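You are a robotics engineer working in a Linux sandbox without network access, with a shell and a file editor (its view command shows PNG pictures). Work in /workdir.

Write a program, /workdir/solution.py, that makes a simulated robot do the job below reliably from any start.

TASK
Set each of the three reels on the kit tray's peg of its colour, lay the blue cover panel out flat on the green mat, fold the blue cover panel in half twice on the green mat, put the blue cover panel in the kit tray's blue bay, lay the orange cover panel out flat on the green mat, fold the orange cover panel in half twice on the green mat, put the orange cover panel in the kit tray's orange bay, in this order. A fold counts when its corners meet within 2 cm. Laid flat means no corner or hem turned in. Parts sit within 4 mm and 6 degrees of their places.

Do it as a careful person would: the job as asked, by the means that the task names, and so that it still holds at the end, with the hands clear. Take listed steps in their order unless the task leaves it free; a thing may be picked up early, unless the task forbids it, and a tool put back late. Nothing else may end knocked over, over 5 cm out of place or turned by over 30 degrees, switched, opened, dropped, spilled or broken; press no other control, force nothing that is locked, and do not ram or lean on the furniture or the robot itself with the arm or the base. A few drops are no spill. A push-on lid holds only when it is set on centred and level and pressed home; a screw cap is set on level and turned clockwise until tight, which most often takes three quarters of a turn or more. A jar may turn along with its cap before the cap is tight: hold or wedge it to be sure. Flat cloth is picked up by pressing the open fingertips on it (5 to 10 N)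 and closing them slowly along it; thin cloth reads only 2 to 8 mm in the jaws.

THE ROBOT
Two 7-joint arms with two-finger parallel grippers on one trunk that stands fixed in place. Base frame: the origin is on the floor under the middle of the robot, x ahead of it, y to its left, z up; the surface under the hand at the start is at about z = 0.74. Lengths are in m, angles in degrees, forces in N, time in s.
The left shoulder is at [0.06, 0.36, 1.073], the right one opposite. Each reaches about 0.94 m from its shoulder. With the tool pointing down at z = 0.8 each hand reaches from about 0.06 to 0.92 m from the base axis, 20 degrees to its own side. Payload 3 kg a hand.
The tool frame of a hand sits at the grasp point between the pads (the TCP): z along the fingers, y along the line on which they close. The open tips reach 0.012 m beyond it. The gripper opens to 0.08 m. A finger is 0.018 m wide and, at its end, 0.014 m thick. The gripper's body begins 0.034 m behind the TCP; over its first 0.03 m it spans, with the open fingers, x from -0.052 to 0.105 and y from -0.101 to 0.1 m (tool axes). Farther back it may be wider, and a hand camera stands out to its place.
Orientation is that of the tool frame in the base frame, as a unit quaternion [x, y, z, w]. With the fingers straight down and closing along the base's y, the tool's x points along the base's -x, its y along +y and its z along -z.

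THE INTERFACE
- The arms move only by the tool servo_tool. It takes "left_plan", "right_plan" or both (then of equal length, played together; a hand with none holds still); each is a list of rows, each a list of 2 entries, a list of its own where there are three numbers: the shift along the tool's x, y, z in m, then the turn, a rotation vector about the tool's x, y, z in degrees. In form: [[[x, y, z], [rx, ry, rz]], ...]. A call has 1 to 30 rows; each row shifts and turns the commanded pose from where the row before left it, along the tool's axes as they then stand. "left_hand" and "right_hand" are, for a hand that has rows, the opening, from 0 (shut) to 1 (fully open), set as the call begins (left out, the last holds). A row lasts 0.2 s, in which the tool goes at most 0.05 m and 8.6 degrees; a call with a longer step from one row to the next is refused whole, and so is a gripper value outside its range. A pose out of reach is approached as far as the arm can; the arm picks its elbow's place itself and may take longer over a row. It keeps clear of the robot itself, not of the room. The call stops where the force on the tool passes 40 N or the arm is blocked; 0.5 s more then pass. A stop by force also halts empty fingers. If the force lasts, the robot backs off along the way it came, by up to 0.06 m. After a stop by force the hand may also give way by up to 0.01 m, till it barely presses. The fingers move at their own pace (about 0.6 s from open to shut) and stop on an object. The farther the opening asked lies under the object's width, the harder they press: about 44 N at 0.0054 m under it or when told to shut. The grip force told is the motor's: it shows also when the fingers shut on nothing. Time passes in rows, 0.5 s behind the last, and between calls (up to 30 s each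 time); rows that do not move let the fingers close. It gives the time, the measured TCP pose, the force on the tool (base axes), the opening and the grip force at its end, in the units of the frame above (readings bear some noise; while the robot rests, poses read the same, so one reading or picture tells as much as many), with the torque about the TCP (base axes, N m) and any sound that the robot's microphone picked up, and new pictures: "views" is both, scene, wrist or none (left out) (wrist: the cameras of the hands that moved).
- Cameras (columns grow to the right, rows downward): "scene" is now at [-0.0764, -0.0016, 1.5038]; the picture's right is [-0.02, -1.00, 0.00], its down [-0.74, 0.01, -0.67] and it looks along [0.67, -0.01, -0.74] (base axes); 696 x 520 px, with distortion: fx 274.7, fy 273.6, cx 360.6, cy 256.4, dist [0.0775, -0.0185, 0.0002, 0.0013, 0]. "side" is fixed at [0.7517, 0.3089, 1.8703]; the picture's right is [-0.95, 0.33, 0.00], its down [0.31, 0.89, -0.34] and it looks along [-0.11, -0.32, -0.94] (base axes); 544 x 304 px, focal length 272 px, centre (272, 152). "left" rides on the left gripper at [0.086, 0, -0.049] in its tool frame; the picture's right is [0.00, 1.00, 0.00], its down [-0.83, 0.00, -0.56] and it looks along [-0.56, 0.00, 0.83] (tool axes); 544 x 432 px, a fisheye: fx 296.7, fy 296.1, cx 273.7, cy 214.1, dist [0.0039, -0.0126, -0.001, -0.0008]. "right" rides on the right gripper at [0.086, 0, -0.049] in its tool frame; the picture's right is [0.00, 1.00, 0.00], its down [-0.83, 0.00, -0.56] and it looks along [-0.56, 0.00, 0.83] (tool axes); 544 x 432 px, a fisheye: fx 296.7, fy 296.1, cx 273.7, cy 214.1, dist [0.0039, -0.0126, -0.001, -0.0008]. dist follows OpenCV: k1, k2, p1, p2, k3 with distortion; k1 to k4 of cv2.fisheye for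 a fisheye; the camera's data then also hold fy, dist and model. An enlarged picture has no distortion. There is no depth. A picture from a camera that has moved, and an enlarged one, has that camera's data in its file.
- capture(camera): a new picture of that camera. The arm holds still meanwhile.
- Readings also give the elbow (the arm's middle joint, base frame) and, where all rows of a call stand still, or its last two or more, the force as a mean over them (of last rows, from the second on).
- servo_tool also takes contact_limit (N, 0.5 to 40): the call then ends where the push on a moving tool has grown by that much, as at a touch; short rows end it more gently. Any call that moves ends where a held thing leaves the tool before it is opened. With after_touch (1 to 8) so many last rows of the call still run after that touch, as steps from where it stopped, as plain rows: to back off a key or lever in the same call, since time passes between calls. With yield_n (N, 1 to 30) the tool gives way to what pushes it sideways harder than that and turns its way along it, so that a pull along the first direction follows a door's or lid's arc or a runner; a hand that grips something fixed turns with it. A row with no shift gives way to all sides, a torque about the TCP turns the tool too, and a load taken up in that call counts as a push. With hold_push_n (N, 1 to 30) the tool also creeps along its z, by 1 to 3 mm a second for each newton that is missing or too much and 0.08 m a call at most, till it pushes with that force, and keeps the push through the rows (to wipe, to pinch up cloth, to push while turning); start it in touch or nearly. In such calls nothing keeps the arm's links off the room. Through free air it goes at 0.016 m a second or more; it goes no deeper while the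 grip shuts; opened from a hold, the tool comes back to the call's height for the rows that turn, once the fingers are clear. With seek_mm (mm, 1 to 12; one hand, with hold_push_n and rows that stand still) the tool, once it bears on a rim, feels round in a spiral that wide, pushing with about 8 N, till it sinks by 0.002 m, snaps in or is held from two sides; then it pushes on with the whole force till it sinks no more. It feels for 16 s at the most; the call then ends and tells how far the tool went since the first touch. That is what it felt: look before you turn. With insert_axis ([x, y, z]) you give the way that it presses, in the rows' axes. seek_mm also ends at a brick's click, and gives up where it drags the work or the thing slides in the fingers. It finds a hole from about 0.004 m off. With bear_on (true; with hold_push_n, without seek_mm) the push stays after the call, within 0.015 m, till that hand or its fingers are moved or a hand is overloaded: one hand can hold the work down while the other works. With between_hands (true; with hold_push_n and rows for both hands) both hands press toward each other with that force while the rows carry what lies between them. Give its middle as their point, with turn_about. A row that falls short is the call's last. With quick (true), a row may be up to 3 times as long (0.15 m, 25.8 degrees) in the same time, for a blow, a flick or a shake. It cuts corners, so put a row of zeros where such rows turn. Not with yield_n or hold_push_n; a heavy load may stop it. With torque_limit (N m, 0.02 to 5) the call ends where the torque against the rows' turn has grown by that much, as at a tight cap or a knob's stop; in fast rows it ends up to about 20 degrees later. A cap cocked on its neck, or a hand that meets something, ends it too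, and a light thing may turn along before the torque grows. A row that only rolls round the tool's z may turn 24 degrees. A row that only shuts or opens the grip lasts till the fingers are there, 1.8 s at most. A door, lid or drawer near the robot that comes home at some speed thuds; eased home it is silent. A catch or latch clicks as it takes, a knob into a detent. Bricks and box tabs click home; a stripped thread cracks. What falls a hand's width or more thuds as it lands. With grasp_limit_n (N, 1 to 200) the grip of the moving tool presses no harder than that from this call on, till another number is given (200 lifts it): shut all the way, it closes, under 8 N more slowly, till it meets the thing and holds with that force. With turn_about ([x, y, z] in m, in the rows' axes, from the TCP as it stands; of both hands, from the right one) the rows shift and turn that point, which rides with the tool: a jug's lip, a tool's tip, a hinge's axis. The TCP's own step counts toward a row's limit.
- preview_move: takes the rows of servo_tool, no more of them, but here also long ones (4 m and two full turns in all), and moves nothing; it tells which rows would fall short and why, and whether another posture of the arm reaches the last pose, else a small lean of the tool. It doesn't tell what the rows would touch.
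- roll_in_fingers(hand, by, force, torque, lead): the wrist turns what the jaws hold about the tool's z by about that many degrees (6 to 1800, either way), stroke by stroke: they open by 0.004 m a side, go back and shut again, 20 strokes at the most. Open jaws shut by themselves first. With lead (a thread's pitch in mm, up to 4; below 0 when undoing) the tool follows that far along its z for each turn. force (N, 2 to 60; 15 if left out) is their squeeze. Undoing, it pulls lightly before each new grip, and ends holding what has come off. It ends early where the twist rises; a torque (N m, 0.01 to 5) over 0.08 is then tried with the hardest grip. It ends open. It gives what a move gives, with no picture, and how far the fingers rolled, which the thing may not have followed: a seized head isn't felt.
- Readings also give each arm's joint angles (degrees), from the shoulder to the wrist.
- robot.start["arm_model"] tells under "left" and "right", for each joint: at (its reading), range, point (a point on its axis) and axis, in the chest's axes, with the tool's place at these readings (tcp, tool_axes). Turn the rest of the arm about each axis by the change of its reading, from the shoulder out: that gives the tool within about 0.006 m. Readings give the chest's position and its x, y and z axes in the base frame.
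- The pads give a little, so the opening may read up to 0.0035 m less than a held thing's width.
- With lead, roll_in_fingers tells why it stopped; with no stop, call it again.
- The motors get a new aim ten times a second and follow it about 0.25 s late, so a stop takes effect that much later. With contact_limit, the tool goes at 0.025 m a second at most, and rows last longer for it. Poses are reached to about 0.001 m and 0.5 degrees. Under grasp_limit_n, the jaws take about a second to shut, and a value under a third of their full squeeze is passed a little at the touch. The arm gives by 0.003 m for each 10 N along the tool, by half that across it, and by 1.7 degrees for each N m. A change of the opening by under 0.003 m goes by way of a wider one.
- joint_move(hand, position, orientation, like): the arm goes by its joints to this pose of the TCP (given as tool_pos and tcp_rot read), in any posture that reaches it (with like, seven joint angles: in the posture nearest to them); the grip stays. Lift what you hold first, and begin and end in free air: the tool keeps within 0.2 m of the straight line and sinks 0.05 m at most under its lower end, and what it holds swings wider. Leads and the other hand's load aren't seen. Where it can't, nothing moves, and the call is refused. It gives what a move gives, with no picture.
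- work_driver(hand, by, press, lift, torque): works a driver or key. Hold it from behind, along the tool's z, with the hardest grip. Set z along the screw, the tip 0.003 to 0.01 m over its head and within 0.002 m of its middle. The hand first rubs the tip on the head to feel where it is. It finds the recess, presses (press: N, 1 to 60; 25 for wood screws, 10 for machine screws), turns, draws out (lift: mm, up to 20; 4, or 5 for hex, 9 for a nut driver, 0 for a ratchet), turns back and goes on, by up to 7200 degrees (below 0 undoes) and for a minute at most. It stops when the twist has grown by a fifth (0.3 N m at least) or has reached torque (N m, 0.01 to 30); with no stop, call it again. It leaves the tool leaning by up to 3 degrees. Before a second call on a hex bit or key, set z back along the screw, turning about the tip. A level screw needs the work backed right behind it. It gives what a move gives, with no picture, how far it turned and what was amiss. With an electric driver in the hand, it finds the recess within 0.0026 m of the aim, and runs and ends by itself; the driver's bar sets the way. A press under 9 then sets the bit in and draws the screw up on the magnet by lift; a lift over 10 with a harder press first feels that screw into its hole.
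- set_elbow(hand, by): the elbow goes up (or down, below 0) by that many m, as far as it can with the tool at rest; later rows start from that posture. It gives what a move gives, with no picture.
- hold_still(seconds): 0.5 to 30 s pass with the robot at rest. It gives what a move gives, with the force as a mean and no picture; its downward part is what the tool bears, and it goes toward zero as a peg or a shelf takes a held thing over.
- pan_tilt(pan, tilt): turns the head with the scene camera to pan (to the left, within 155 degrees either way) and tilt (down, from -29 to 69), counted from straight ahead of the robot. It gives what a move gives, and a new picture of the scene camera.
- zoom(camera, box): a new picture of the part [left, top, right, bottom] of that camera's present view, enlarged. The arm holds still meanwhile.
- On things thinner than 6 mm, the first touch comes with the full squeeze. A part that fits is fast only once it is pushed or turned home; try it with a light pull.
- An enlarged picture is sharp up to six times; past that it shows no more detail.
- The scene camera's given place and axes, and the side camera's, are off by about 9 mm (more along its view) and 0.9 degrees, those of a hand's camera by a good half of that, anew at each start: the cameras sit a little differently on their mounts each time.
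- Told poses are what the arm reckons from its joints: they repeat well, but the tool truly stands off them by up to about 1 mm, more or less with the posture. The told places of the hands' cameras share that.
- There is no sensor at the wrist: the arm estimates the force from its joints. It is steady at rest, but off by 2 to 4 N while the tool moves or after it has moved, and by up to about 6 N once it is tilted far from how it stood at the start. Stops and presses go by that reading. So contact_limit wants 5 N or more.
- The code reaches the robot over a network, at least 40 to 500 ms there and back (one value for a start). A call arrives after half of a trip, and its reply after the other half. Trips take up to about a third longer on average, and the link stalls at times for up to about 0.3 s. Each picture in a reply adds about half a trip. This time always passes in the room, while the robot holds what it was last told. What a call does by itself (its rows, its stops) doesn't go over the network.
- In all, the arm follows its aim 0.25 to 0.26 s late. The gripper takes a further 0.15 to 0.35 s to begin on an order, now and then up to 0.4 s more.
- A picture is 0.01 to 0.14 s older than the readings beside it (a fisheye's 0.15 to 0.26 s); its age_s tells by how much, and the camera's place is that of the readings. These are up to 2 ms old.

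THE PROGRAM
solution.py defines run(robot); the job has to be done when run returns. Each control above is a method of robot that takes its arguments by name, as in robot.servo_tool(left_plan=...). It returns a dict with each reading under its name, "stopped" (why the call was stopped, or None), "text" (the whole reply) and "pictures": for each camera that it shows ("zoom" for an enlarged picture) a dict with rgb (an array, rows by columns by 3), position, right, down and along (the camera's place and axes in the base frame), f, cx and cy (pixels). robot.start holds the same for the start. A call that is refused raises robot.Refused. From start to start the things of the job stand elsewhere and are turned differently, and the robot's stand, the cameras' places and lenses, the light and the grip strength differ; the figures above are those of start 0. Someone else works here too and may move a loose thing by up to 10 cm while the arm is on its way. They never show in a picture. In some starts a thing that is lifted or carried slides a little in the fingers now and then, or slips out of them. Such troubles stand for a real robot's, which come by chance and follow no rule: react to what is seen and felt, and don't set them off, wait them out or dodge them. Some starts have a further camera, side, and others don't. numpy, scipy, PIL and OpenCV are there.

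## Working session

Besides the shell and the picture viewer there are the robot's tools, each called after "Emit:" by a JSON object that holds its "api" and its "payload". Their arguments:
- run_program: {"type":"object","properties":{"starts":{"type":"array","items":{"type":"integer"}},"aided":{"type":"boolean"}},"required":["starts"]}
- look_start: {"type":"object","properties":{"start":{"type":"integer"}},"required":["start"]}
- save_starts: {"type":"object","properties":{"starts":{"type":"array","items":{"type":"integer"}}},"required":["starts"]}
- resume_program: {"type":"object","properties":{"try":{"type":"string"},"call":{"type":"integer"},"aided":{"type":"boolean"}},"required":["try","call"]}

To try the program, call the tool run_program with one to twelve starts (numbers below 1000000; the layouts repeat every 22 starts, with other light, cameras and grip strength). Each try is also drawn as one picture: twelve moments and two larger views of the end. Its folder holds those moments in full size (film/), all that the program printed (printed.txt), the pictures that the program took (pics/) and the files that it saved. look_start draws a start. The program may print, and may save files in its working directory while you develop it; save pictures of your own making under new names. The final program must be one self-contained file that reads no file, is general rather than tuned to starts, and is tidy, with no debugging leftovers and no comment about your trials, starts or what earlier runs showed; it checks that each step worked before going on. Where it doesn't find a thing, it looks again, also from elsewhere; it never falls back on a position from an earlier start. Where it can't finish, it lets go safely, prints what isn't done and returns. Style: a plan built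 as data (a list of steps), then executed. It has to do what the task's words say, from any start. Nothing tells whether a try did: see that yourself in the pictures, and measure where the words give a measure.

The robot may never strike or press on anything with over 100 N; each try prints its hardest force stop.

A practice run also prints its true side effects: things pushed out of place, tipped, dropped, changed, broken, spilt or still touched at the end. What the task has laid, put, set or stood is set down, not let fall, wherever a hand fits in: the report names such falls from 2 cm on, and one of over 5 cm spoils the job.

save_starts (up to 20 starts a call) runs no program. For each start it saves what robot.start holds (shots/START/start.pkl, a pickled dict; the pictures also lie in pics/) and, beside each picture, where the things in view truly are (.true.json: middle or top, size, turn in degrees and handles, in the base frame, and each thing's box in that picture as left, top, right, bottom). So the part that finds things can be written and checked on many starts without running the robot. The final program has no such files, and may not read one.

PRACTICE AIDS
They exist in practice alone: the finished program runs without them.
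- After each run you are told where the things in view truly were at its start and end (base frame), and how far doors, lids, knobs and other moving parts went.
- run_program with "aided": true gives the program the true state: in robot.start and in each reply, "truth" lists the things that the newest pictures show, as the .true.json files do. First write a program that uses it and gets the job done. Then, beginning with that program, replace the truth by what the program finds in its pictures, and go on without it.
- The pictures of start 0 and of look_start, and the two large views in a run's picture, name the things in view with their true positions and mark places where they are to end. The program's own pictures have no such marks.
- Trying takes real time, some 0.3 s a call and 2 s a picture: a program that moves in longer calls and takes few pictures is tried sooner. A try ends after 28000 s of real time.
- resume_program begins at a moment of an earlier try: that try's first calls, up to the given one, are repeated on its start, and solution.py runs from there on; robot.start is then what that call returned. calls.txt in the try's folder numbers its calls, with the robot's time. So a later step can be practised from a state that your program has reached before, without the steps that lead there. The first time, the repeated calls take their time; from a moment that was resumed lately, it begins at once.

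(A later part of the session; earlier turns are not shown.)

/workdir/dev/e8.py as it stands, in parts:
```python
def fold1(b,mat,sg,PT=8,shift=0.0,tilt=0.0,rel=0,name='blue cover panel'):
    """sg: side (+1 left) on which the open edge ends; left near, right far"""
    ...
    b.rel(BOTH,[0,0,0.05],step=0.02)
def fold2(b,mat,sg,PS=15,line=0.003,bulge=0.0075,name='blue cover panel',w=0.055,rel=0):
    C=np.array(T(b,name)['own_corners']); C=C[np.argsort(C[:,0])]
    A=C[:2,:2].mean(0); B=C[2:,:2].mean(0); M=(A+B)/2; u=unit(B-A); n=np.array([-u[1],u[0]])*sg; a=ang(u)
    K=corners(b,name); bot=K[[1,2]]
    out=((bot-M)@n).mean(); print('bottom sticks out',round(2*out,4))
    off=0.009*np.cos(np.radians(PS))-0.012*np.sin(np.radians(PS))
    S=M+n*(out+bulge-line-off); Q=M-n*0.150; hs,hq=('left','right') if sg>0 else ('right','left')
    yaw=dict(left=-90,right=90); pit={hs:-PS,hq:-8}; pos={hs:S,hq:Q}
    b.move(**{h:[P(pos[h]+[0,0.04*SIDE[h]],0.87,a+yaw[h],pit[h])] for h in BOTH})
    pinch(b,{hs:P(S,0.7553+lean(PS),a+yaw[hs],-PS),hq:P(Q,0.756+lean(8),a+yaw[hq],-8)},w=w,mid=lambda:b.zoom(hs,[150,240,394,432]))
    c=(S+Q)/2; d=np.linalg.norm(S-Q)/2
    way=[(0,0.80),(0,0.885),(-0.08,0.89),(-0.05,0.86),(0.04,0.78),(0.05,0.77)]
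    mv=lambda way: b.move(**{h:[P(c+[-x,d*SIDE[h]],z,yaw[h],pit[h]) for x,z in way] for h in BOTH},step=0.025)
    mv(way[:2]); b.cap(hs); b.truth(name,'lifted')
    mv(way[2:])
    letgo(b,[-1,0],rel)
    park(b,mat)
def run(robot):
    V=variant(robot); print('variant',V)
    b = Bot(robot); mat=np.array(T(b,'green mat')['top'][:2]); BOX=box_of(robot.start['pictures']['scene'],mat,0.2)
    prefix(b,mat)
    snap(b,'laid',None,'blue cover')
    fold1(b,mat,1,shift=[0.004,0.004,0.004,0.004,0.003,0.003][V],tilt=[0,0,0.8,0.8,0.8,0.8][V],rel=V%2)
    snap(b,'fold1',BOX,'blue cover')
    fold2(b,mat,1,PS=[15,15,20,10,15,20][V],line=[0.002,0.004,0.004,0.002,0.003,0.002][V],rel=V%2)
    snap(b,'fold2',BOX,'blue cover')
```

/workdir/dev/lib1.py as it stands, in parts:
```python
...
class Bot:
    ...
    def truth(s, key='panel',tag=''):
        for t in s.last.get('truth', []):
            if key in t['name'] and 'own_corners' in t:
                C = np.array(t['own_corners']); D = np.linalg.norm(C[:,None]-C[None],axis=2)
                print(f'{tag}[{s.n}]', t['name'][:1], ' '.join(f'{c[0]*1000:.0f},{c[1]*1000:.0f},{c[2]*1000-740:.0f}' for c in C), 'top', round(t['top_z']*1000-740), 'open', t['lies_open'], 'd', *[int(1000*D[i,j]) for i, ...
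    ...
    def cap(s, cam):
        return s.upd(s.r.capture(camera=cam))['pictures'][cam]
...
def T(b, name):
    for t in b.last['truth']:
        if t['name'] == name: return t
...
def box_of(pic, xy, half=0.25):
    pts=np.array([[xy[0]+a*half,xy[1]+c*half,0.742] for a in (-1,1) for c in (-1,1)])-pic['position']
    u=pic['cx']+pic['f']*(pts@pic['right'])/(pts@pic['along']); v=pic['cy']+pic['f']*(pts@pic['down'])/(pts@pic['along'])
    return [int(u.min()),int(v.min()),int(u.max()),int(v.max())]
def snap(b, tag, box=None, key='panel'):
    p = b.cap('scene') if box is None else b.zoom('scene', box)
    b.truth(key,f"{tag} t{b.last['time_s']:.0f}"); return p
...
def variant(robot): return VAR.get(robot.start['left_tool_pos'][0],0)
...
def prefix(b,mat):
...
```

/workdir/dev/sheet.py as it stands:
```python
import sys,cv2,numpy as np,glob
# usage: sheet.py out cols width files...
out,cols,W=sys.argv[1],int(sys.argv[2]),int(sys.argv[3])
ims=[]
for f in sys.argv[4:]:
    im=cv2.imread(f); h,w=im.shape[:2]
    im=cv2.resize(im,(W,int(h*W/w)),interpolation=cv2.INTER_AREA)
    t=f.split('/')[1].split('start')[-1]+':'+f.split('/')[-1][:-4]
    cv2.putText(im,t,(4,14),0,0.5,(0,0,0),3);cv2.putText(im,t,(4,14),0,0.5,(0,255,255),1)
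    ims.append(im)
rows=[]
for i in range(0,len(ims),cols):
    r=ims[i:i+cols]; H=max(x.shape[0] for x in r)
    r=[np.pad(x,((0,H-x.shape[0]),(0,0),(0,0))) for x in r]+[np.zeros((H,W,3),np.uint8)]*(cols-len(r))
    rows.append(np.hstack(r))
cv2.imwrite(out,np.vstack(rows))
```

View /workdir/dev/s.png

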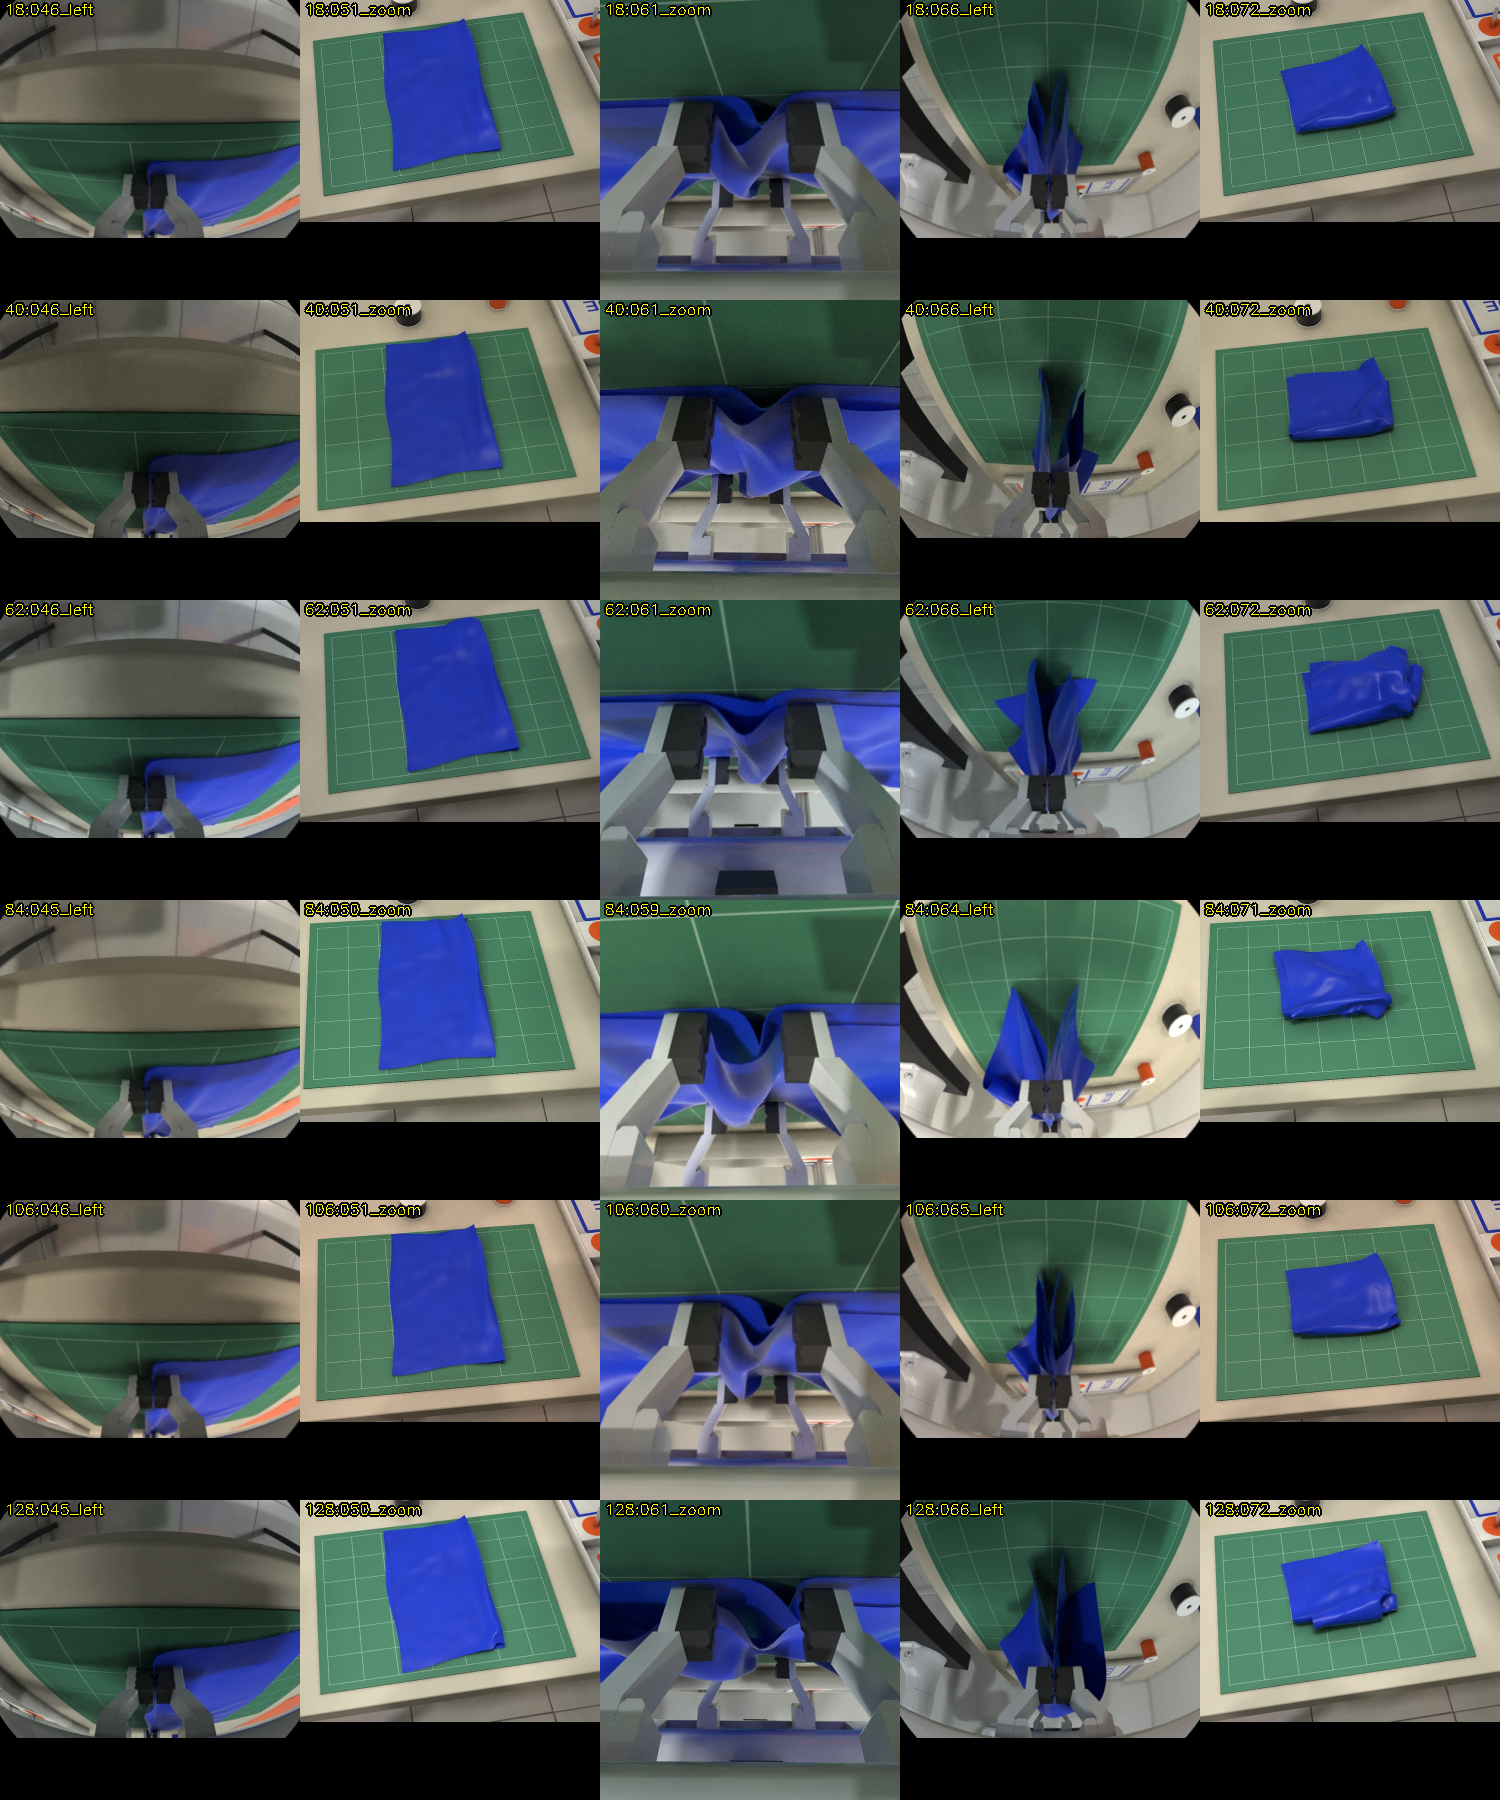

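```bash
cd /workdir
python3 - <<'E'
s=open('/workdir/dev/e8.py').read()
s=s.replace("def fold2(b,mat,sg,PS=15,line=0.003,","def fold2(b,mat,sg,PS=15,q=0.15,line=0.003,").replace("Q=M-n*0.150","Q=M-n*q")
s=s.replace("way=[(0,0.80),(0,0.885),(-0.08,0.89),(-0.05,0.86),(0.04,0.78),(0.05,0.77)]","way=[(0,0.80),(0,0.91),(-0.15,0.91),(-0.12,0.875),(-0.07,0.855),(0.04,0.78),(0.06,0.768)]")
s=s.replace("mv(way[2:])\n","mv(way[2:]); b.cap(hq); b.truth(name,'held')\n")
s=s[:s.index('def run')]+'''def run(robot):
    V=variant(robot); print('variant',V)
    b = Bot(robot); mat=np.array(T(b,'green mat')['top'][:2]); BOX=box_of(robot.start['pictures']['scene'],mat,0.2)
    prefix(b,mat)
    b.cap('scene')
    fold1(b,mat,1,shift=0.004,tilt=0.8,rel=1)
    snap(b,'fold1',BOX,'blue cover')
    fold2(b,mat,1,PS=[12,12,15,15,12,15][V],line=0.003,q=[0.15,0.16,0.15,0.16,0.16,0.16][V],rel=1)
    snap(b,'fold2',BOX,'blue cover')
'''
open('/workdir/dev/e8.py','w').write(s)
E
cat dev/lib1.py dev/e8.py > solution.py
```

```text
(no output)
```

Emit:
{"api": "run_program", "payload": {"starts": [18,40,62,84,106,128], "aided": true}}

```text
start 18: the program ran to its end; ended at 104 s after 58 calls; force stops 1, the hardest at 40 N; side effects: none; picture: runs/033_start18/film.png
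truly, at the start (base frame, m): kit tray middle [0.573, -0.461, 0.775], turned 93.0 degrees; orange thread reel middle [0.721, -0.237, 0.765], turned -95.0 degrees; blue thread reel middle [0.789, -0.08, 0.765], turned 156.0 degrees; elastic reel middle [0.707, -0.064, 0.757], turned -94.0 degrees; blue cover panel middle [0.401, 0.231, 0.738], its own corners [[0.272, 0.398, 0.693], [0.281, 0.058, 0.713], [0.547, 0.068, 0.742], [0.524, 0.409, 0.741]], 98% lying open; green mat top [0.49, -0.085, 0.742], turned -90.0 degrees; kit tray's blue bay top [0.688, -0.454, 0.744], turned 93.0 degrees; orange cover panel middle [0.664, 0.266, 0.741], its own corners [[0.789, 0.074, 0.74], [0.827, 0.413, 0.74], [0.548, 0.452, 0.741], [0.51, 0.113, 0.743]], 100% lying open; kit tray's orange bay top [0.458, -0.467, 0.744], turned 93.0 degrees
truly, at the end (base frame, m): kit tray middle [0.573, -0.461, 0.775], turned 93.0 degrees; orange thread reel middle [0.721, -0.237, 0.765], turned -95.0 degrees; blue thread reel middle [0.789, -0.08, 0.765], turned 156.0 degrees; elastic reel middle [0.707, -0.064, 0.757], turned -94.0 degrees; blue cover panel middle [0.465, -0.078, 0.749], its own corners [[0.5, 0.004, 0.742], [0.52, -0.01, 0.742], [0.527, 0.014, 0.742], [0.533, 0.003, 0.761]], 27% lying open; green mat top [0.49, -0.085, 0.742], turned -90.0 degrees; kit tray's blue bay top [0.688, -0.454, 0.744], turned 93.0 degrees; orange cover panel middle [0.752, 0.327, 0.74], its own corners [[0.872, 0.132, 0.74], [0.917, 0.471, 0.74], [0.639, 0.515, 0.741], [0.596, 0.176, 0.742]], 100% lying open; kit tray's orange bay top [0.458, -0.467, 0.744], turned 93.0 degrees
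truly, parts that move: top grey cabinet drawer slides from 0 (shut) to 315 (open) mm: 0 at the start, 0 to 0 on the way, 0 at the end; second grey cabinet drawer slides from 0 (shut) to 315 (open) mm: 0 at the start, 0 to 0 on the way, 0 at the end
variant 0
PINCH 54.8:10:6.9/55.1:6:6.6 1.9:8:7.0/1.9:9:6.5 1.6:8:7.0/1.9:9:6.5 elb [0.07, 1.17] [-0.29, 1.23] [34]
held[36] b 355,3,2 348,-3,2 623,-42,2 633,-18,17 top 22 open 0.47 d 9 277 30 279 271 285
fold1 t73[40] b 355,3,2 348,-3,2 623,-42,2 633,-18,17 top 23 open 0.48 d 9 277 30 279 271 285
bottom sticks out -0.0158
PINCH 54.5:10:7.6/55.1:10:6.1 38.1:2:7.8/37.5:2:5.9! 8.6:4:9.2/1.9:3:5.9 8.6:4:9.2/1.6:3:5.9 elb [0.19, 1.28] [-0.5, 1.24] [50]
lifted[52] b 445,-4,52 467,-15,38 459,-6,37 491,5,42 top 177 open 0.09 d 28 12 34 47 20 31
held[54] b 500,4,2 517,-9,2 527,14,2 523,5,25 top 38 open 0.25 d 21 25 25 32 28 27
fold2 t104[58] b 500,4,2 520,-10,2 527,14,2 533,3,21 top 34 open 0.27 d 24 25 22 38 28 26

start 40: the program ran to its end; ended at 102 s after 57 calls; force stops 1, the hardest at 40 N; side effects: none; picture: runs/033_start40/film.png
truly, at the start (base frame, m): kit tray middle [0.573, -0.461, 0.775], turned 93.0 degrees; orange thread reel middle [0.721, -0.237, 0.765], turned -95.0 degrees; blue thread reel middle [0.789, -0.08, 0.765], turned 156.0 degrees; elastic reel middle [0.707, -0.064, 0.757], turned -94.0 degrees; blue cover panel middle [0.401, 0.231, 0.738], its own corners [[0.272, 0.398, 0.693], [0.281, 0.058, 0.713], [0.547, 0.068, 0.742], [0.524, 0.409, 0.741]], 98% lying open; green mat top [0.49, -0.085, 0.742], turned -90.0 degrees; kit tray's blue bay top [0.688, -0.454, 0.744], turned 93.0 degrees; orange cover panel middle [0.664, 0.266, 0.741], its own corners [[0.789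, 0.074, 0.74], [0.827, 0.413, 0.74], [0.548, 0.452, 0.741], [0.51, 0.113, 0.743]], 100% lying open; kit tray's orange bay top [0.458, -0.467, 0.744], turned 93.0 degrees
truly, at the end (base frame, m): kit tray middle [0.573, -0.461, 0.775], turned 93.0 degrees; orange thread reel middle [0.721, -0.237, 0.765], turned -95.0 degrees; blue thread reel middle [0.789, -0.08, 0.765], turned 156.0 degrees; elastic reel middle [0.707, -0.064, 0.757], turned -94.0 degrees; blue cover panel middle [0.501, -0.09, 0.744], its own corners [[0.361, 0.003, 0.744], [0.366, -0.006, 0.743], [0.642, -0.013, 0.742], [0.64, -0.025, 0.744]], 51% lying open; green mat top [0.49, -0.085, 0.742], turned -90.0 degrees; kit tray's blue bay top [0.688, -0.454, 0.744], turned 93.0 degrees; orange cover panel middle [0.754, 0.325, 0.74], its own corners [[0.877, 0.132, 0.74], [0.917, 0.471, 0.74], [0.638, 0.511, 0.741], [0.6, 0.172, 0.741]], 100% lying open; kit tray's orange bay top [0.458, -0.467, 0.744], turned 93.0 degrees
truly, parts that move: top grey cabinet drawer slides from 0 (shut) to 315 (open) mm: 0 at the start, 0 to 0 on the way, 0 at the end; second grey cabinet drawer slides from 0 (shut) to 315 (open) mm: 0 at the start, 0 to 0 on the way, 0 at the end
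variant 1
PINCH 55.0:6:6.4/55.0:6:6.3 1.9:6:6.5/2.2:6:6.3 1.9:6:6.5/2.2:7:6.3 elb [0.27, 1.26] [-0.28, 1.23] [33]
held[35] b 352,3,4 364,-6,2 644,-17,2 634,-17,5 top 22 open 0.49 d 15 280 10 282 292 270
fold1 t71[39] b 354,2,4 364,-6,3 645,-15,2 633,-12,4 top 27 open 0.5 d 12 281 12 279 291 269
bottom sticks out -0.005
PINCH 55.2:8:6.7/54.9:9:6.3 34.0:0:7.0/31.9:-1:6.0! 0.0:-0:7.0/0.0:5:6.1 0.0:-0:7.0/0.0:5:6.1 elb [0.41, 1.17] [-0.5, 1.24] [49]
lifted[51] b 361,3,4 366,-6,3 642,-13,2 640,-25,4 top 28 open 0.51 d 10 276 12 280 281 274
held[53] b 361,3,4 366,-6,3 642,-13,2 640,-25,4 top 28 open 0.51 d 10 276 12 280 281 274
fold2 t102[57] b 361,3,4 366,-6,3 642,-13,2 640,-25,4 top 28 open 0.51 d 10 276 12 280 281 274

start 62: the program ran to its end; ended at 107 s after 60 calls; force stops 0; side effects: none; picture: runs/033_start62/film.png
truly, at the start (base frame, m): kit tray middle [0.573, -0.461, 0.775], turned 93.0 degrees; orange thread reel middle [0.721, -0.237, 0.765], turned -95.0 degrees; blue thread reel middle [0.789, -0.08, 0.765], turned 156.0 degrees; elastic reel middle [0.707, -0.064, 0.757], turned -94.0 degrees; blue cover panel middle [0.401, 0.231, 0.738], its own corners [[0.272, 0.398, 0.693], [0.281, 0.058, 0.713], [0.547, 0.068, 0.742], [0.524, 0.409, 0.741]], 98% lying open; green mat top [0.49, -0.085, 0.742], turned -90.0 degrees; kit tray's blue bay top [0.688, -0.454, 0.744], turned 93.0 degrees; orange cover panel middle [0.664, 0.266, 0.741], its own corners [[0.789, 0.074, 0.74], [0.827, 0.413, 0.74], [0.548, 0.452, 0.741], [0.51, 0.113, 0.743]], 100% lying open; kit tray's orange bay top [0.458, -0.467, 0.744], turned 93.0 degrees
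truly, at the end (base frame, m): kit tray middle [0.573, -0.461, 0.775], turned 93.0 degrees; orange thread reel middle [0.721, -0.237, 0.765], turned -95.0 degrees; blue thread reel middle [0.789, -0.08, 0.765], turned 156.0 degrees; elastic reel middle [0.707, -0.064, 0.757], turned -94.0 degrees; blue cover panel middle [0.487, -0.086, 0.748], its own corners [[0.544, -0.009, 0.742], [0.551, -0.015, 0.742], [0.554, 0.004, 0.742], [0.55, -0.003, 0.748]], 27% lying open; green mat top [0.49, -0.085, 0.742], turned -90.0 degrees; kit tray's blue bay top [0.688, -0.454, 0.744], turned 93.0 degrees; orange cover panel middle [0.754, 0.325, 0.74], its own corners [[0.877, 0.132, 0.74], [0.917, 0.471, 0.74], [0.638, 0.511, 0.741], [0.6, 0.172, 0.74]], 100% lying open; kit tray's orange bay top [0.458, -0.467, 0.744], turned 93.0 degrees
truly, parts that move: top grey cabinet drawer slides from 0 (shut) to 315 (open) mm: 0 at the start, 0 to 0 on the way, 0 at the end; second grey cabinet drawer slides from 0 (shut) to 315 (open) mm: 0 at the start, 0 to 0 on the way, 0 at the end
variant 2
PINCH 54.7:7:6.6/54.7:8:6.2 1.9:5:6.6/3.4:8:6.3 1.9:4:6.7/1.9:8:6.2 elb [0.07, 1.17] [-0.29, 1.23] [35]
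held[37] b 353,4,4 363,-4,3 644,-16,2 634,-20,7 top 21 open 0.49 d 12 281 11 282 291 271
fold1 t74[41] b 351,3,4 363,-4,3 643,-15,2 631,-13,6 top 24 open 0.51 d 13 280 12 280 292 268
bottom sticks out -0.0039
PINCH 55.1:8:7.0/54.7:8:6.9 27.0:6:7.2/27.7:7:6.8 2.3:7:7.4/2.7:7:6.8 2.3:7:7.4/2.3:5:6.9 elb [0.17, 1.28] [-0.49, 1.24] [52]
lifted[54] b 480,-12,30 480,-9,28 500,7,29 501,-5,41 top 170 open 0.11 d 3 25 17 24 27 25
held[56] b 544,-9,2 551,-15,2 555,3,2 548,-6,9 top 33 open 0.25 d 9 18 13 8 16 11
fold2 t107[60] b 544,-9,2 551,-15,2 554,4,2 550,-3,8 top 29 open 0.27 d 9 19 10 10 16 13

start 84: the program ran to its end; ended at 110 s after 59 calls; force stops 1, the hardest at 40 N; side effects: none; picture: runs/033_start84/film.png
truly, at the start (base frame, m): kit tray middle [0.573, -0.461, 0.775], turned 93.0 degrees; orange thread reel middle [0.721, -0.237, 0.765], turned -95.0 degrees; blue thread reel middle [0.789, -0.08, 0.765], turned 156.0 degrees; elastic reel middle [0.707, -0.064, 0.757], turned -94.0 degrees; blue cover panel middle [0.401, 0.231, 0.738], its own corners [[0.272, 0.398, 0.693], [0.281, 0.058, 0.713], [0.547, 0.068, 0.742], [0.524, 0.409, 0.741]], 98% lying open; green mat top [0.49, -0.085, 0.742], turned -90.0 degrees; kit tray's blue bay top [0.688, -0.454, 0.744], turned 93.0 degrees; orange cover panel middle [0.664, 0.266, 0.741], its own corners [[0.789, 0.074, 0.74], [0.827, 0.413, 0.74], [0.548, 0.452, 0.741], [0.51, 0.113, 0.743]], 100% lying open; kit tray's orange bay top [0.458, -0.467, 0.744], turned 93.0 degrees
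truly, at the end (base frame, m): kit tray middle [0.573, -0.461, 0.775], turned 93.0 degrees; orange thread reel middle [0.721, -0.237, 0.765], turned -95.0 degrees; blue thread reel middle [0.789, -0.08, 0.765], turned 156.0 degrees; elastic reel middle [0.707, -0.064, 0.757], turned -94.0 degrees; blue cover panel middle [0.516, -0.134, 0.755], its own corners [[0.56, -0.14, 0.743], [0.555, -0.132, 0.742], [0.592, -0.092, 0.742], [0.608, -0.084, 0.764]], 25% lying open; green mat top [0.49, -0.085, 0.742], turned -90.0 degrees; kit tray's blue bay top [0.688, -0.454, 0.744], turned 93.0 degrees; orange cover panel middle [0.753, 0.327, 0.74], its own corners [[0.875, 0.132, 0.74], [0.918, 0.471, 0.74], [0.639, 0.514, 0.741], [0.599, 0.175, 0.742]], 100% lying open; kit tray's orange bay top [0.458, -0.467, 0.744], turned 93.0 degrees
truly, parts that move: top grey cabinet drawer slides from 0 (shut) to 315 (open) mm: 0 at the start, 0 to 0 on the way, 0 at the end; second grey cabinet drawer slides from 0 (shut) to 315 (open) mm: 0 at the start, 0 to 0 on the way, 0 at the end
variant 3
PINCH 54.9:7:6.4/54.9:8:6.8 2.1:9:6.4/2.1:7:6.8 1.8:10:6.4/2.1:8:6.8 elb [0.07, 1.16] [-0.28, 1.24] [34]
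held[36] b 344,-12,2 362,-3,4 644,-16,2 626,-19,5 top 22 open 0.5 d 20 282 18 282 300 264
fold1 t76[40] b 344,-12,2 362,-4,4 643,-13,2 625,-15,4 top 27 open 0.53 d 19 281 18 281 299 263
bottom sticks out 0.0054
PINCH 55.2:0:7.6/54.9:1:6.1! 27.3:-0:7.8/26.7:-0:6.1 0.0:-1:7.8/2.1:0:6.3 0.0:-1:7.9/1.8:3:6.2 elb [0.17, 1.28] [-0.49, 1.24] [51]
lifted[53] b 428,-126,3 422,-123,2 595,-93,2 577,-95,3 top 168 open 0.19 d 6 175 18 152 170 157
held[55] b 556,-134,3 555,-131,2 591,-93,2 603,-93,24 top 37 open 0.24 d 3 52 25 65 53 65
fold2 t110[59] b 560,-140,3 555,-132,2 592,-92,2 608,-84,24 top 36 open 0.25 d 9 54 28 76 57 74

start 106: the program ran to its end; ended at 130 s after 59 calls; force stops 1, the hardest at 40 N; side effects: none; picture: runs/033_start106/film.png
truly, at the start (base frame, m): kit tray middle [0.573, -0.461, 0.775], turned 93.0 degrees; orange thread reel middle [0.721, -0.237, 0.765], turned -95.0 degrees; blue thread reel middle [0.789, -0.08, 0.765], turned 156.0 degrees; elastic reel middle [0.707, -0.064, 0.757], turned -94.0 degrees; blue cover panel middle [0.401, 0.231, 0.738], its own corners [[0.272, 0.398, 0.693], [0.281, 0.058, 0.713], [0.547, 0.068, 0.742], [0.524, 0.409, 0.741]], 98% lying open; green mat top [0.49, -0.085, 0.742], turned -90.0 degrees; kit tray's blue bay top [0.688, -0.454, 0.744], turned 93.0 degrees; orange cover panel middle [0.664, 0.266, 0.741], its own corners [[0.789, 0.074, 0.74], [0.827, 0.413, 0.74], [0.548, 0.452, 0.741], [0.51, 0.113, 0.743]], 100% lying open; kit tray's orange bay top [0.458, -0.467, 0.744], turned 93.0 degrees
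truly, at the end (base frame, m): kit tray middle [0.573, -0.461, 0.775], turned 93.0 degrees; orange thread reel middle [0.721, -0.237, 0.765], turned -95.0 degrees; blue thread reel middle [0.789, -0.08, 0.765], turned 156.0 degrees; elastic reel middle [0.707, -0.064, 0.757], turned -94.0 degrees; blue cover panel middle [0.515, -0.056, 0.751], its own corners [[0.507, 0.073, 0.742], [0.375, -0.016, 0.754], [0.643, -0.013, 0.742], [0.536, 0.04, 0.746]], 37% lying open; green mat top [0.49, -0.085, 0.742], turned -90.0 degrees; kit tray's blue bay top [0.688, -0.454, 0.744], turned 93.0 degrees; orange cover panel middle [0.754, 0.326, 0.74], its own corners [[0.877, 0.133, 0.74], [0.917, 0.472, 0.74], [0.638, 0.512, 0.741], [0.599, 0.173, 0.74]], 100% lying open; kit tray's orange bay top [0.458, -0.467, 0.744], turned 93.0 degrees
truly, parts that move: top grey cabinet drawer slides from 0 (shut) to 315 (open) mm: 0 at the start, 0 to 0 on the way, 0 at the end; second grey cabinet drawer slides from 0 (shut) to 315 (open) mm: 0 at the start, 0 to 0 on the way, 0 at the end
variant 4
PINCH 55.0:8:6.7/55.0:6:6.7 2.0:7:6.7/2.2:7:6.5 2.0:7:6.7/2.2:7:6.5 elb [0.07, 1.16] [-0.29, 1.23] [35]
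held[37] b 352,4,3 363,-3,2 644,-16,2 634,-19,7 top 21 open 0.5 d 13 281 11 282 292 271
fold1 t90[41] b 351,3,3 362,-3,2 644,-16,2 632,-14,6 top 27 open 0.5 d 12 282 12 281 293 270
bottom sticks out -0.0034
PINCH 55.1:8:6.8/55.3:7:5.9 40.0:3:6.9/37.6:-0:6.2! 1.8:1:7.1/0.0:-0:6.0 1.6:1:7.1/0.0:-0:6.0 elb [0.17, 1.28] [-0.5, 1.24] [51]
lifted[53] b 490,65,68 365,-2,2 643,-13,2 455,-13,36 top 168 open 0.39 d 156 278 191 91 183 96
held[55] b 507,73,2 376,-18,18 643,-14,2 536,39,6 top 51 open 0.36 d 160 267 119 44 161 170
fold2 t129[59] b 507,73,2 375,-16,14 643,-13,2 536,40,6 top 51 open 0.37 d 159 268 119 44 160 170

start 128: the program ran to its end; ended at 104 s after 57 calls; force stops 1, the hardest at 40 N; side effects: none; picture: runs/033_start128/film.png
truly, at the start (base frame, m): kit tray middle [0.573, -0.461, 0.775], turned 93.0 degrees; orange thread reel middle [0.721, -0.237, 0.765], turned -95.0 degrees; blue thread reel middle [0.789, -0.08, 0.765], turned 156.0 degrees; elastic reel middle [0.707, -0.064, 0.757], turned -94.0 degrees; blue cover panel middle [0.401, 0.231, 0.738], its own corners [[0.272, 0.398, 0.693], [0.281, 0.058, 0.713], [0.547, 0.068, 0.742], [0.524, 0.409, 0.741]], 98% lying open; green mat top [0.49, -0.085, 0.742], turned -90.0 degrees; kit tray's blue bay top [0.688, -0.454, 0.744], turned 93.0 degrees; orange cover panel middle [0.664, 0.266, 0.741], its own corners [[0.789, 0.074, 0.74], [0.827, 0.413, 0.74], [0.548, 0.452, 0.741], [0.51, 0.113, 0.743]], 100% lying open; kit tray's orange bay top [0.458, -0.467, 0.744], turned 93.0 degrees
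truly, at the end (base frame, m): kit tray middle [0.573, -0.461, 0.775], turned 93.0 degrees; orange thread reel middle [0.721, -0.237, 0.765], turned -95.0 degrees; blue thread reel middle [0.789, -0.08, 0.765], turned 156.0 degrees; elastic reel middle [0.707, -0.064, 0.757], turned -94.0 degrees; blue cover panel middle [0.502, -0.068, 0.752], its own corners [[0.5, 0.031, 0.742], [0.517, 0.021, 0.746], [0.556, 0.016, 0.742], [0.546, -0.001, 0.759]], 26% lying open; green mat top [0.49, -0.085, 0.742], turned -90.0 degrees; kit tray's blue bay top [0.688, -0.454, 0.744], turned 93.0 degrees; orange cover panel middle [0.754, 0.324, 0.74], its own corners [[0.878, 0.132, 0.74], [0.916, 0.472, 0.74], [0.636, 0.51, 0.741], [0.602, 0.17, 0.742]], 100% lying open; kit tray's orange bay top [0.458, -0.467, 0.744], turned 93.0 degrees
truly, parts that move: top grey cabinet drawer slides from 0 (shut) to 315 (open) mm: 0 at the start, 0 to 0 on the way, 0 at the end; second grey cabinet drawer slides from 0 (shut) to 315 (open) mm: 0 at the start, 0 to 0 on the way, 0 at the end
variant 5
PINCH 55.1:9:6.6/55.1:7:6.5 1.8:8:6.6/2.1:8:6.6 1.8:8:6.6/1.8:8:6.6 elb [0.06, 1.17] [-0.28, 1.24] [33]
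held[35] b 353,1,3 364,-4,2 645,-16,2 634,-18,5 top 22 open 0.49 d 12 281 11 281 292 270
fold1 t75[39] b 352,0,3 363,-5,2 645,-15,2 633,-14,5 top 26 open 0.5 d 12 282 12 281 293 270
bottom sticks out -0.0025
PINCH 54.9:8:7.3/55.1:7:5.8 27.0:5:7.1/26.5:18:5.6 6.5:2:7.1/0.0:2:5.8! 2.6:2:7.2/0.0:3:5.7 elb [0.18, 1.28] [-0.49, 1.24] [49]
lifted[51] b 484,23,45 471,-4,35 485,24,40 490,17,62 top 175 open 0.16 d 31 31 23 19 5 39
held[53] b 500,30,2 515,20,6 546,19,2 535,3,21 top 45 open 0.23 d 18 31 27 48 47 30
fold2 t104[57] b 500,31,2 517,21,6 556,16,2 546,-1,19 top 38 open 0.26 d 20 39 26 58 57 38
```

```bash
cd /workdir; python3 dev/sheet.py dev/s.png 4 340 $(for s in 18 40 62 84 106 128; do ls -v runs/033_start$s/pics/*.png | tail -4; done)
```

```text
(no output)
```

View /workdir/dev/s.png

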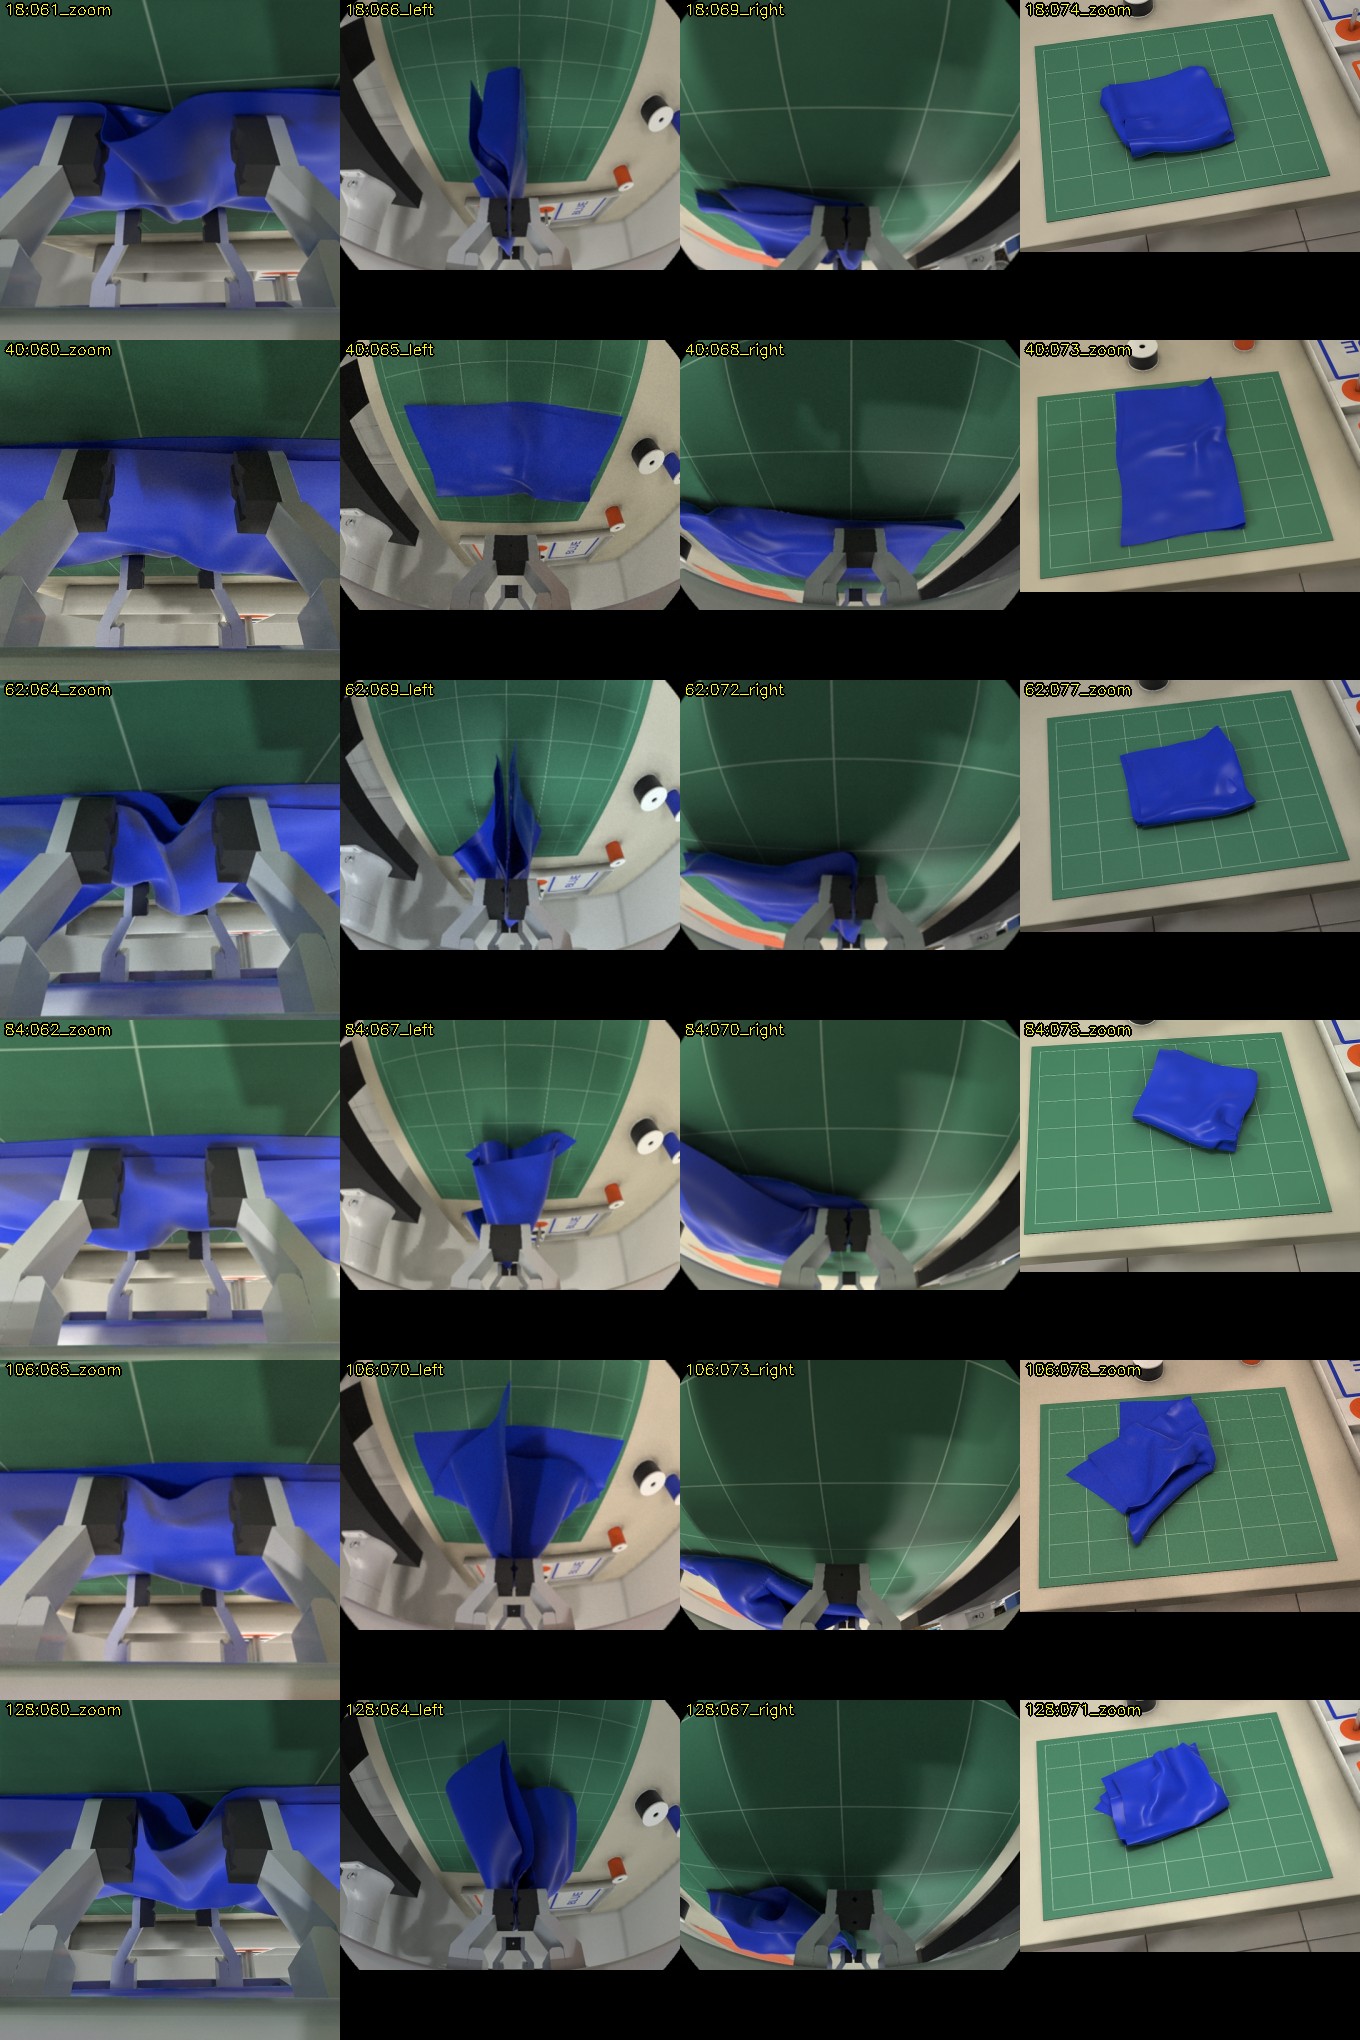

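```bash
cd /workdir
cat runs/024_start18/printed.txt; sed -n '/^def run/,$p' runs/024_start18/solution.py; python3 dev/sheet.py dev/s.png 4 400 $(ls -v runs/024_start18/pics/*.png | tail -8)
```

```text
   TRUE blue c [0.57, -0.084, 0.746] [[0.63, -0.164, 0.758], [0.634, -0.162, 0.756], [0.636, -0.161, 0.742], [0.627, -0.163, 0.742]] top 0.765 open 0.26 d(mm) [4, 14, 9, 16, 17, 15]
SCOOP 56:7:5.9 47:7:5.8 38:7:5.8 28:6:6.0 20:7:6.0 12:8:6.7 4:8:6.6 | w [0.0041] dt 9 call 18
   TRUE blue c [0.571, -0.079, 0.748] [[0.604, -0.142, 0.76], [0.633, -0.143, 0.764], [0.626, -0.144, 0.757], [0.617, -0.142, 0.746]] top 0.772 open 0.22 d(mm) [29, 9, 14, 19, 22, 24]
   TRUE blue c [0.569, -0.007, 0.902] [[0.607, -0.033, 0.958], [0.635, -0.028, 0.96], [0.626, -0.033, 0.954], [0.619, -0.029, 0.943]] top 0.977 open 0.09 d(mm) [28, 11, 13, 19, 19, 23]
[20] up t=123.5 wall=71  | r [0.5761, -0.0152, 0.9574] F=[1.1, 0.9, -0.7] w=0.0041
   TRUE blue c [0.691, -0.357, 0.906] [[0.73, -0.38, 0.961], [0.758, -0.374, 0.964], [0.749, -0.379, 0.957], [0.742, -0.376, 0.946]] top 0.981 open 0.09 d(mm) [28, 12, 13, 19, 19, 24]
   TRUE blue c [0.694, -0.448, 0.754] [[0.736, -0.508, 0.765], [0.763, -0.504, 0.768], [0.758, -0.504, 0.758], [0.75, -0.502, 0.749]] top 0.781 open 0.21 d(mm) [27, 11, 12, 22, 23, 23]
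   TRUE blue c [0.694, -0.456, 0.752] [[0.747, -0.534, 0.766], [0.764, -0.531, 0.752], [0.761, -0.52, 0.744], [0.754, -0.518, 0.744]] top 0.766 open 0.24 d(mm) [22, 13, 7, 28, 29, 18]
   TRUE blue c [0.694, -0.456, 0.752] [[0.747, -0.534, 0.766], [0.764, -0.531, 0.752], [0.761, -0.52, 0.744], [0.754, -0.518, 0.744]] top 0.766 open 0.24 d(mm) [22, 13, 7, 28, 29, 18]
def run(robot):
    b = Bot(robot); mat=np.array([0.49,-0.085]); b.still(BOTH,1); BOX=box_of(b.cap('scene'),mat,0.2); b.truth('blue cover'); H=['right']
    C=corners(b); K=C.mean(0); n=np.array([0,1.])
    E=np.array([K[0]-0.055,-0.166])
    b.move(right=[P(E,0.85,180)],turn=8)
    scoop4(b,dict(right=(E,n,180,0)),[(-10,46,2.2),(-1,46,2.2),(8,46,2.2),(17,46,2.2),(26,46,2.2),(35,46,1.5),(45,45,0)],pics=(1,2,3,5),z=0.7565); b.truth('blue cover')
    b.move(right=[P(E+[0,0.08],0.82,180),P(E+[0,0.15],0.90,180),P(E+[0,0.15],0.96,180)],step=0.025); b.cap('right'); b.truth('blue cover'); b.show('up',H)
    b.zoom('scene',box_of(b.cap('scene'),[0.62,-0.05],0.25))
    bay=np.array([0.688,-0.454]); t=np.array([np.cos(np.radians(93)),np.sin(np.radians(93))]); s=np.array([t[1],-t[0]])
    c=bay+0.015*s
    way=[(0.09,0.96),(0.09,0.92),(0.04,0.85),(-0.025,0.785),(-0.04,0.764)]
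    b.move(right=[P(c+t*x,z,183) for x,z in way[:1]],step=0.04); b.truth('blue cover')
    b.move(right=[P(c+t*x,z,183) for x,z in way[1:]],step=0.025); b.cap('right'); b.truth('blue cover')
    b.move(right=[P(c+t*(-0.06),0.764,183)],right_hand=0.6); b.rel(H,[0,0,0.05]);  b.cap('right'); b.truth('blue cover')
    b.move(right=[P([0.45,-0.2],1.0,90)])
    b.zoom('scene',box_of(b.cap('scene'),bay,0.16)); b.truth('blue cover')
```

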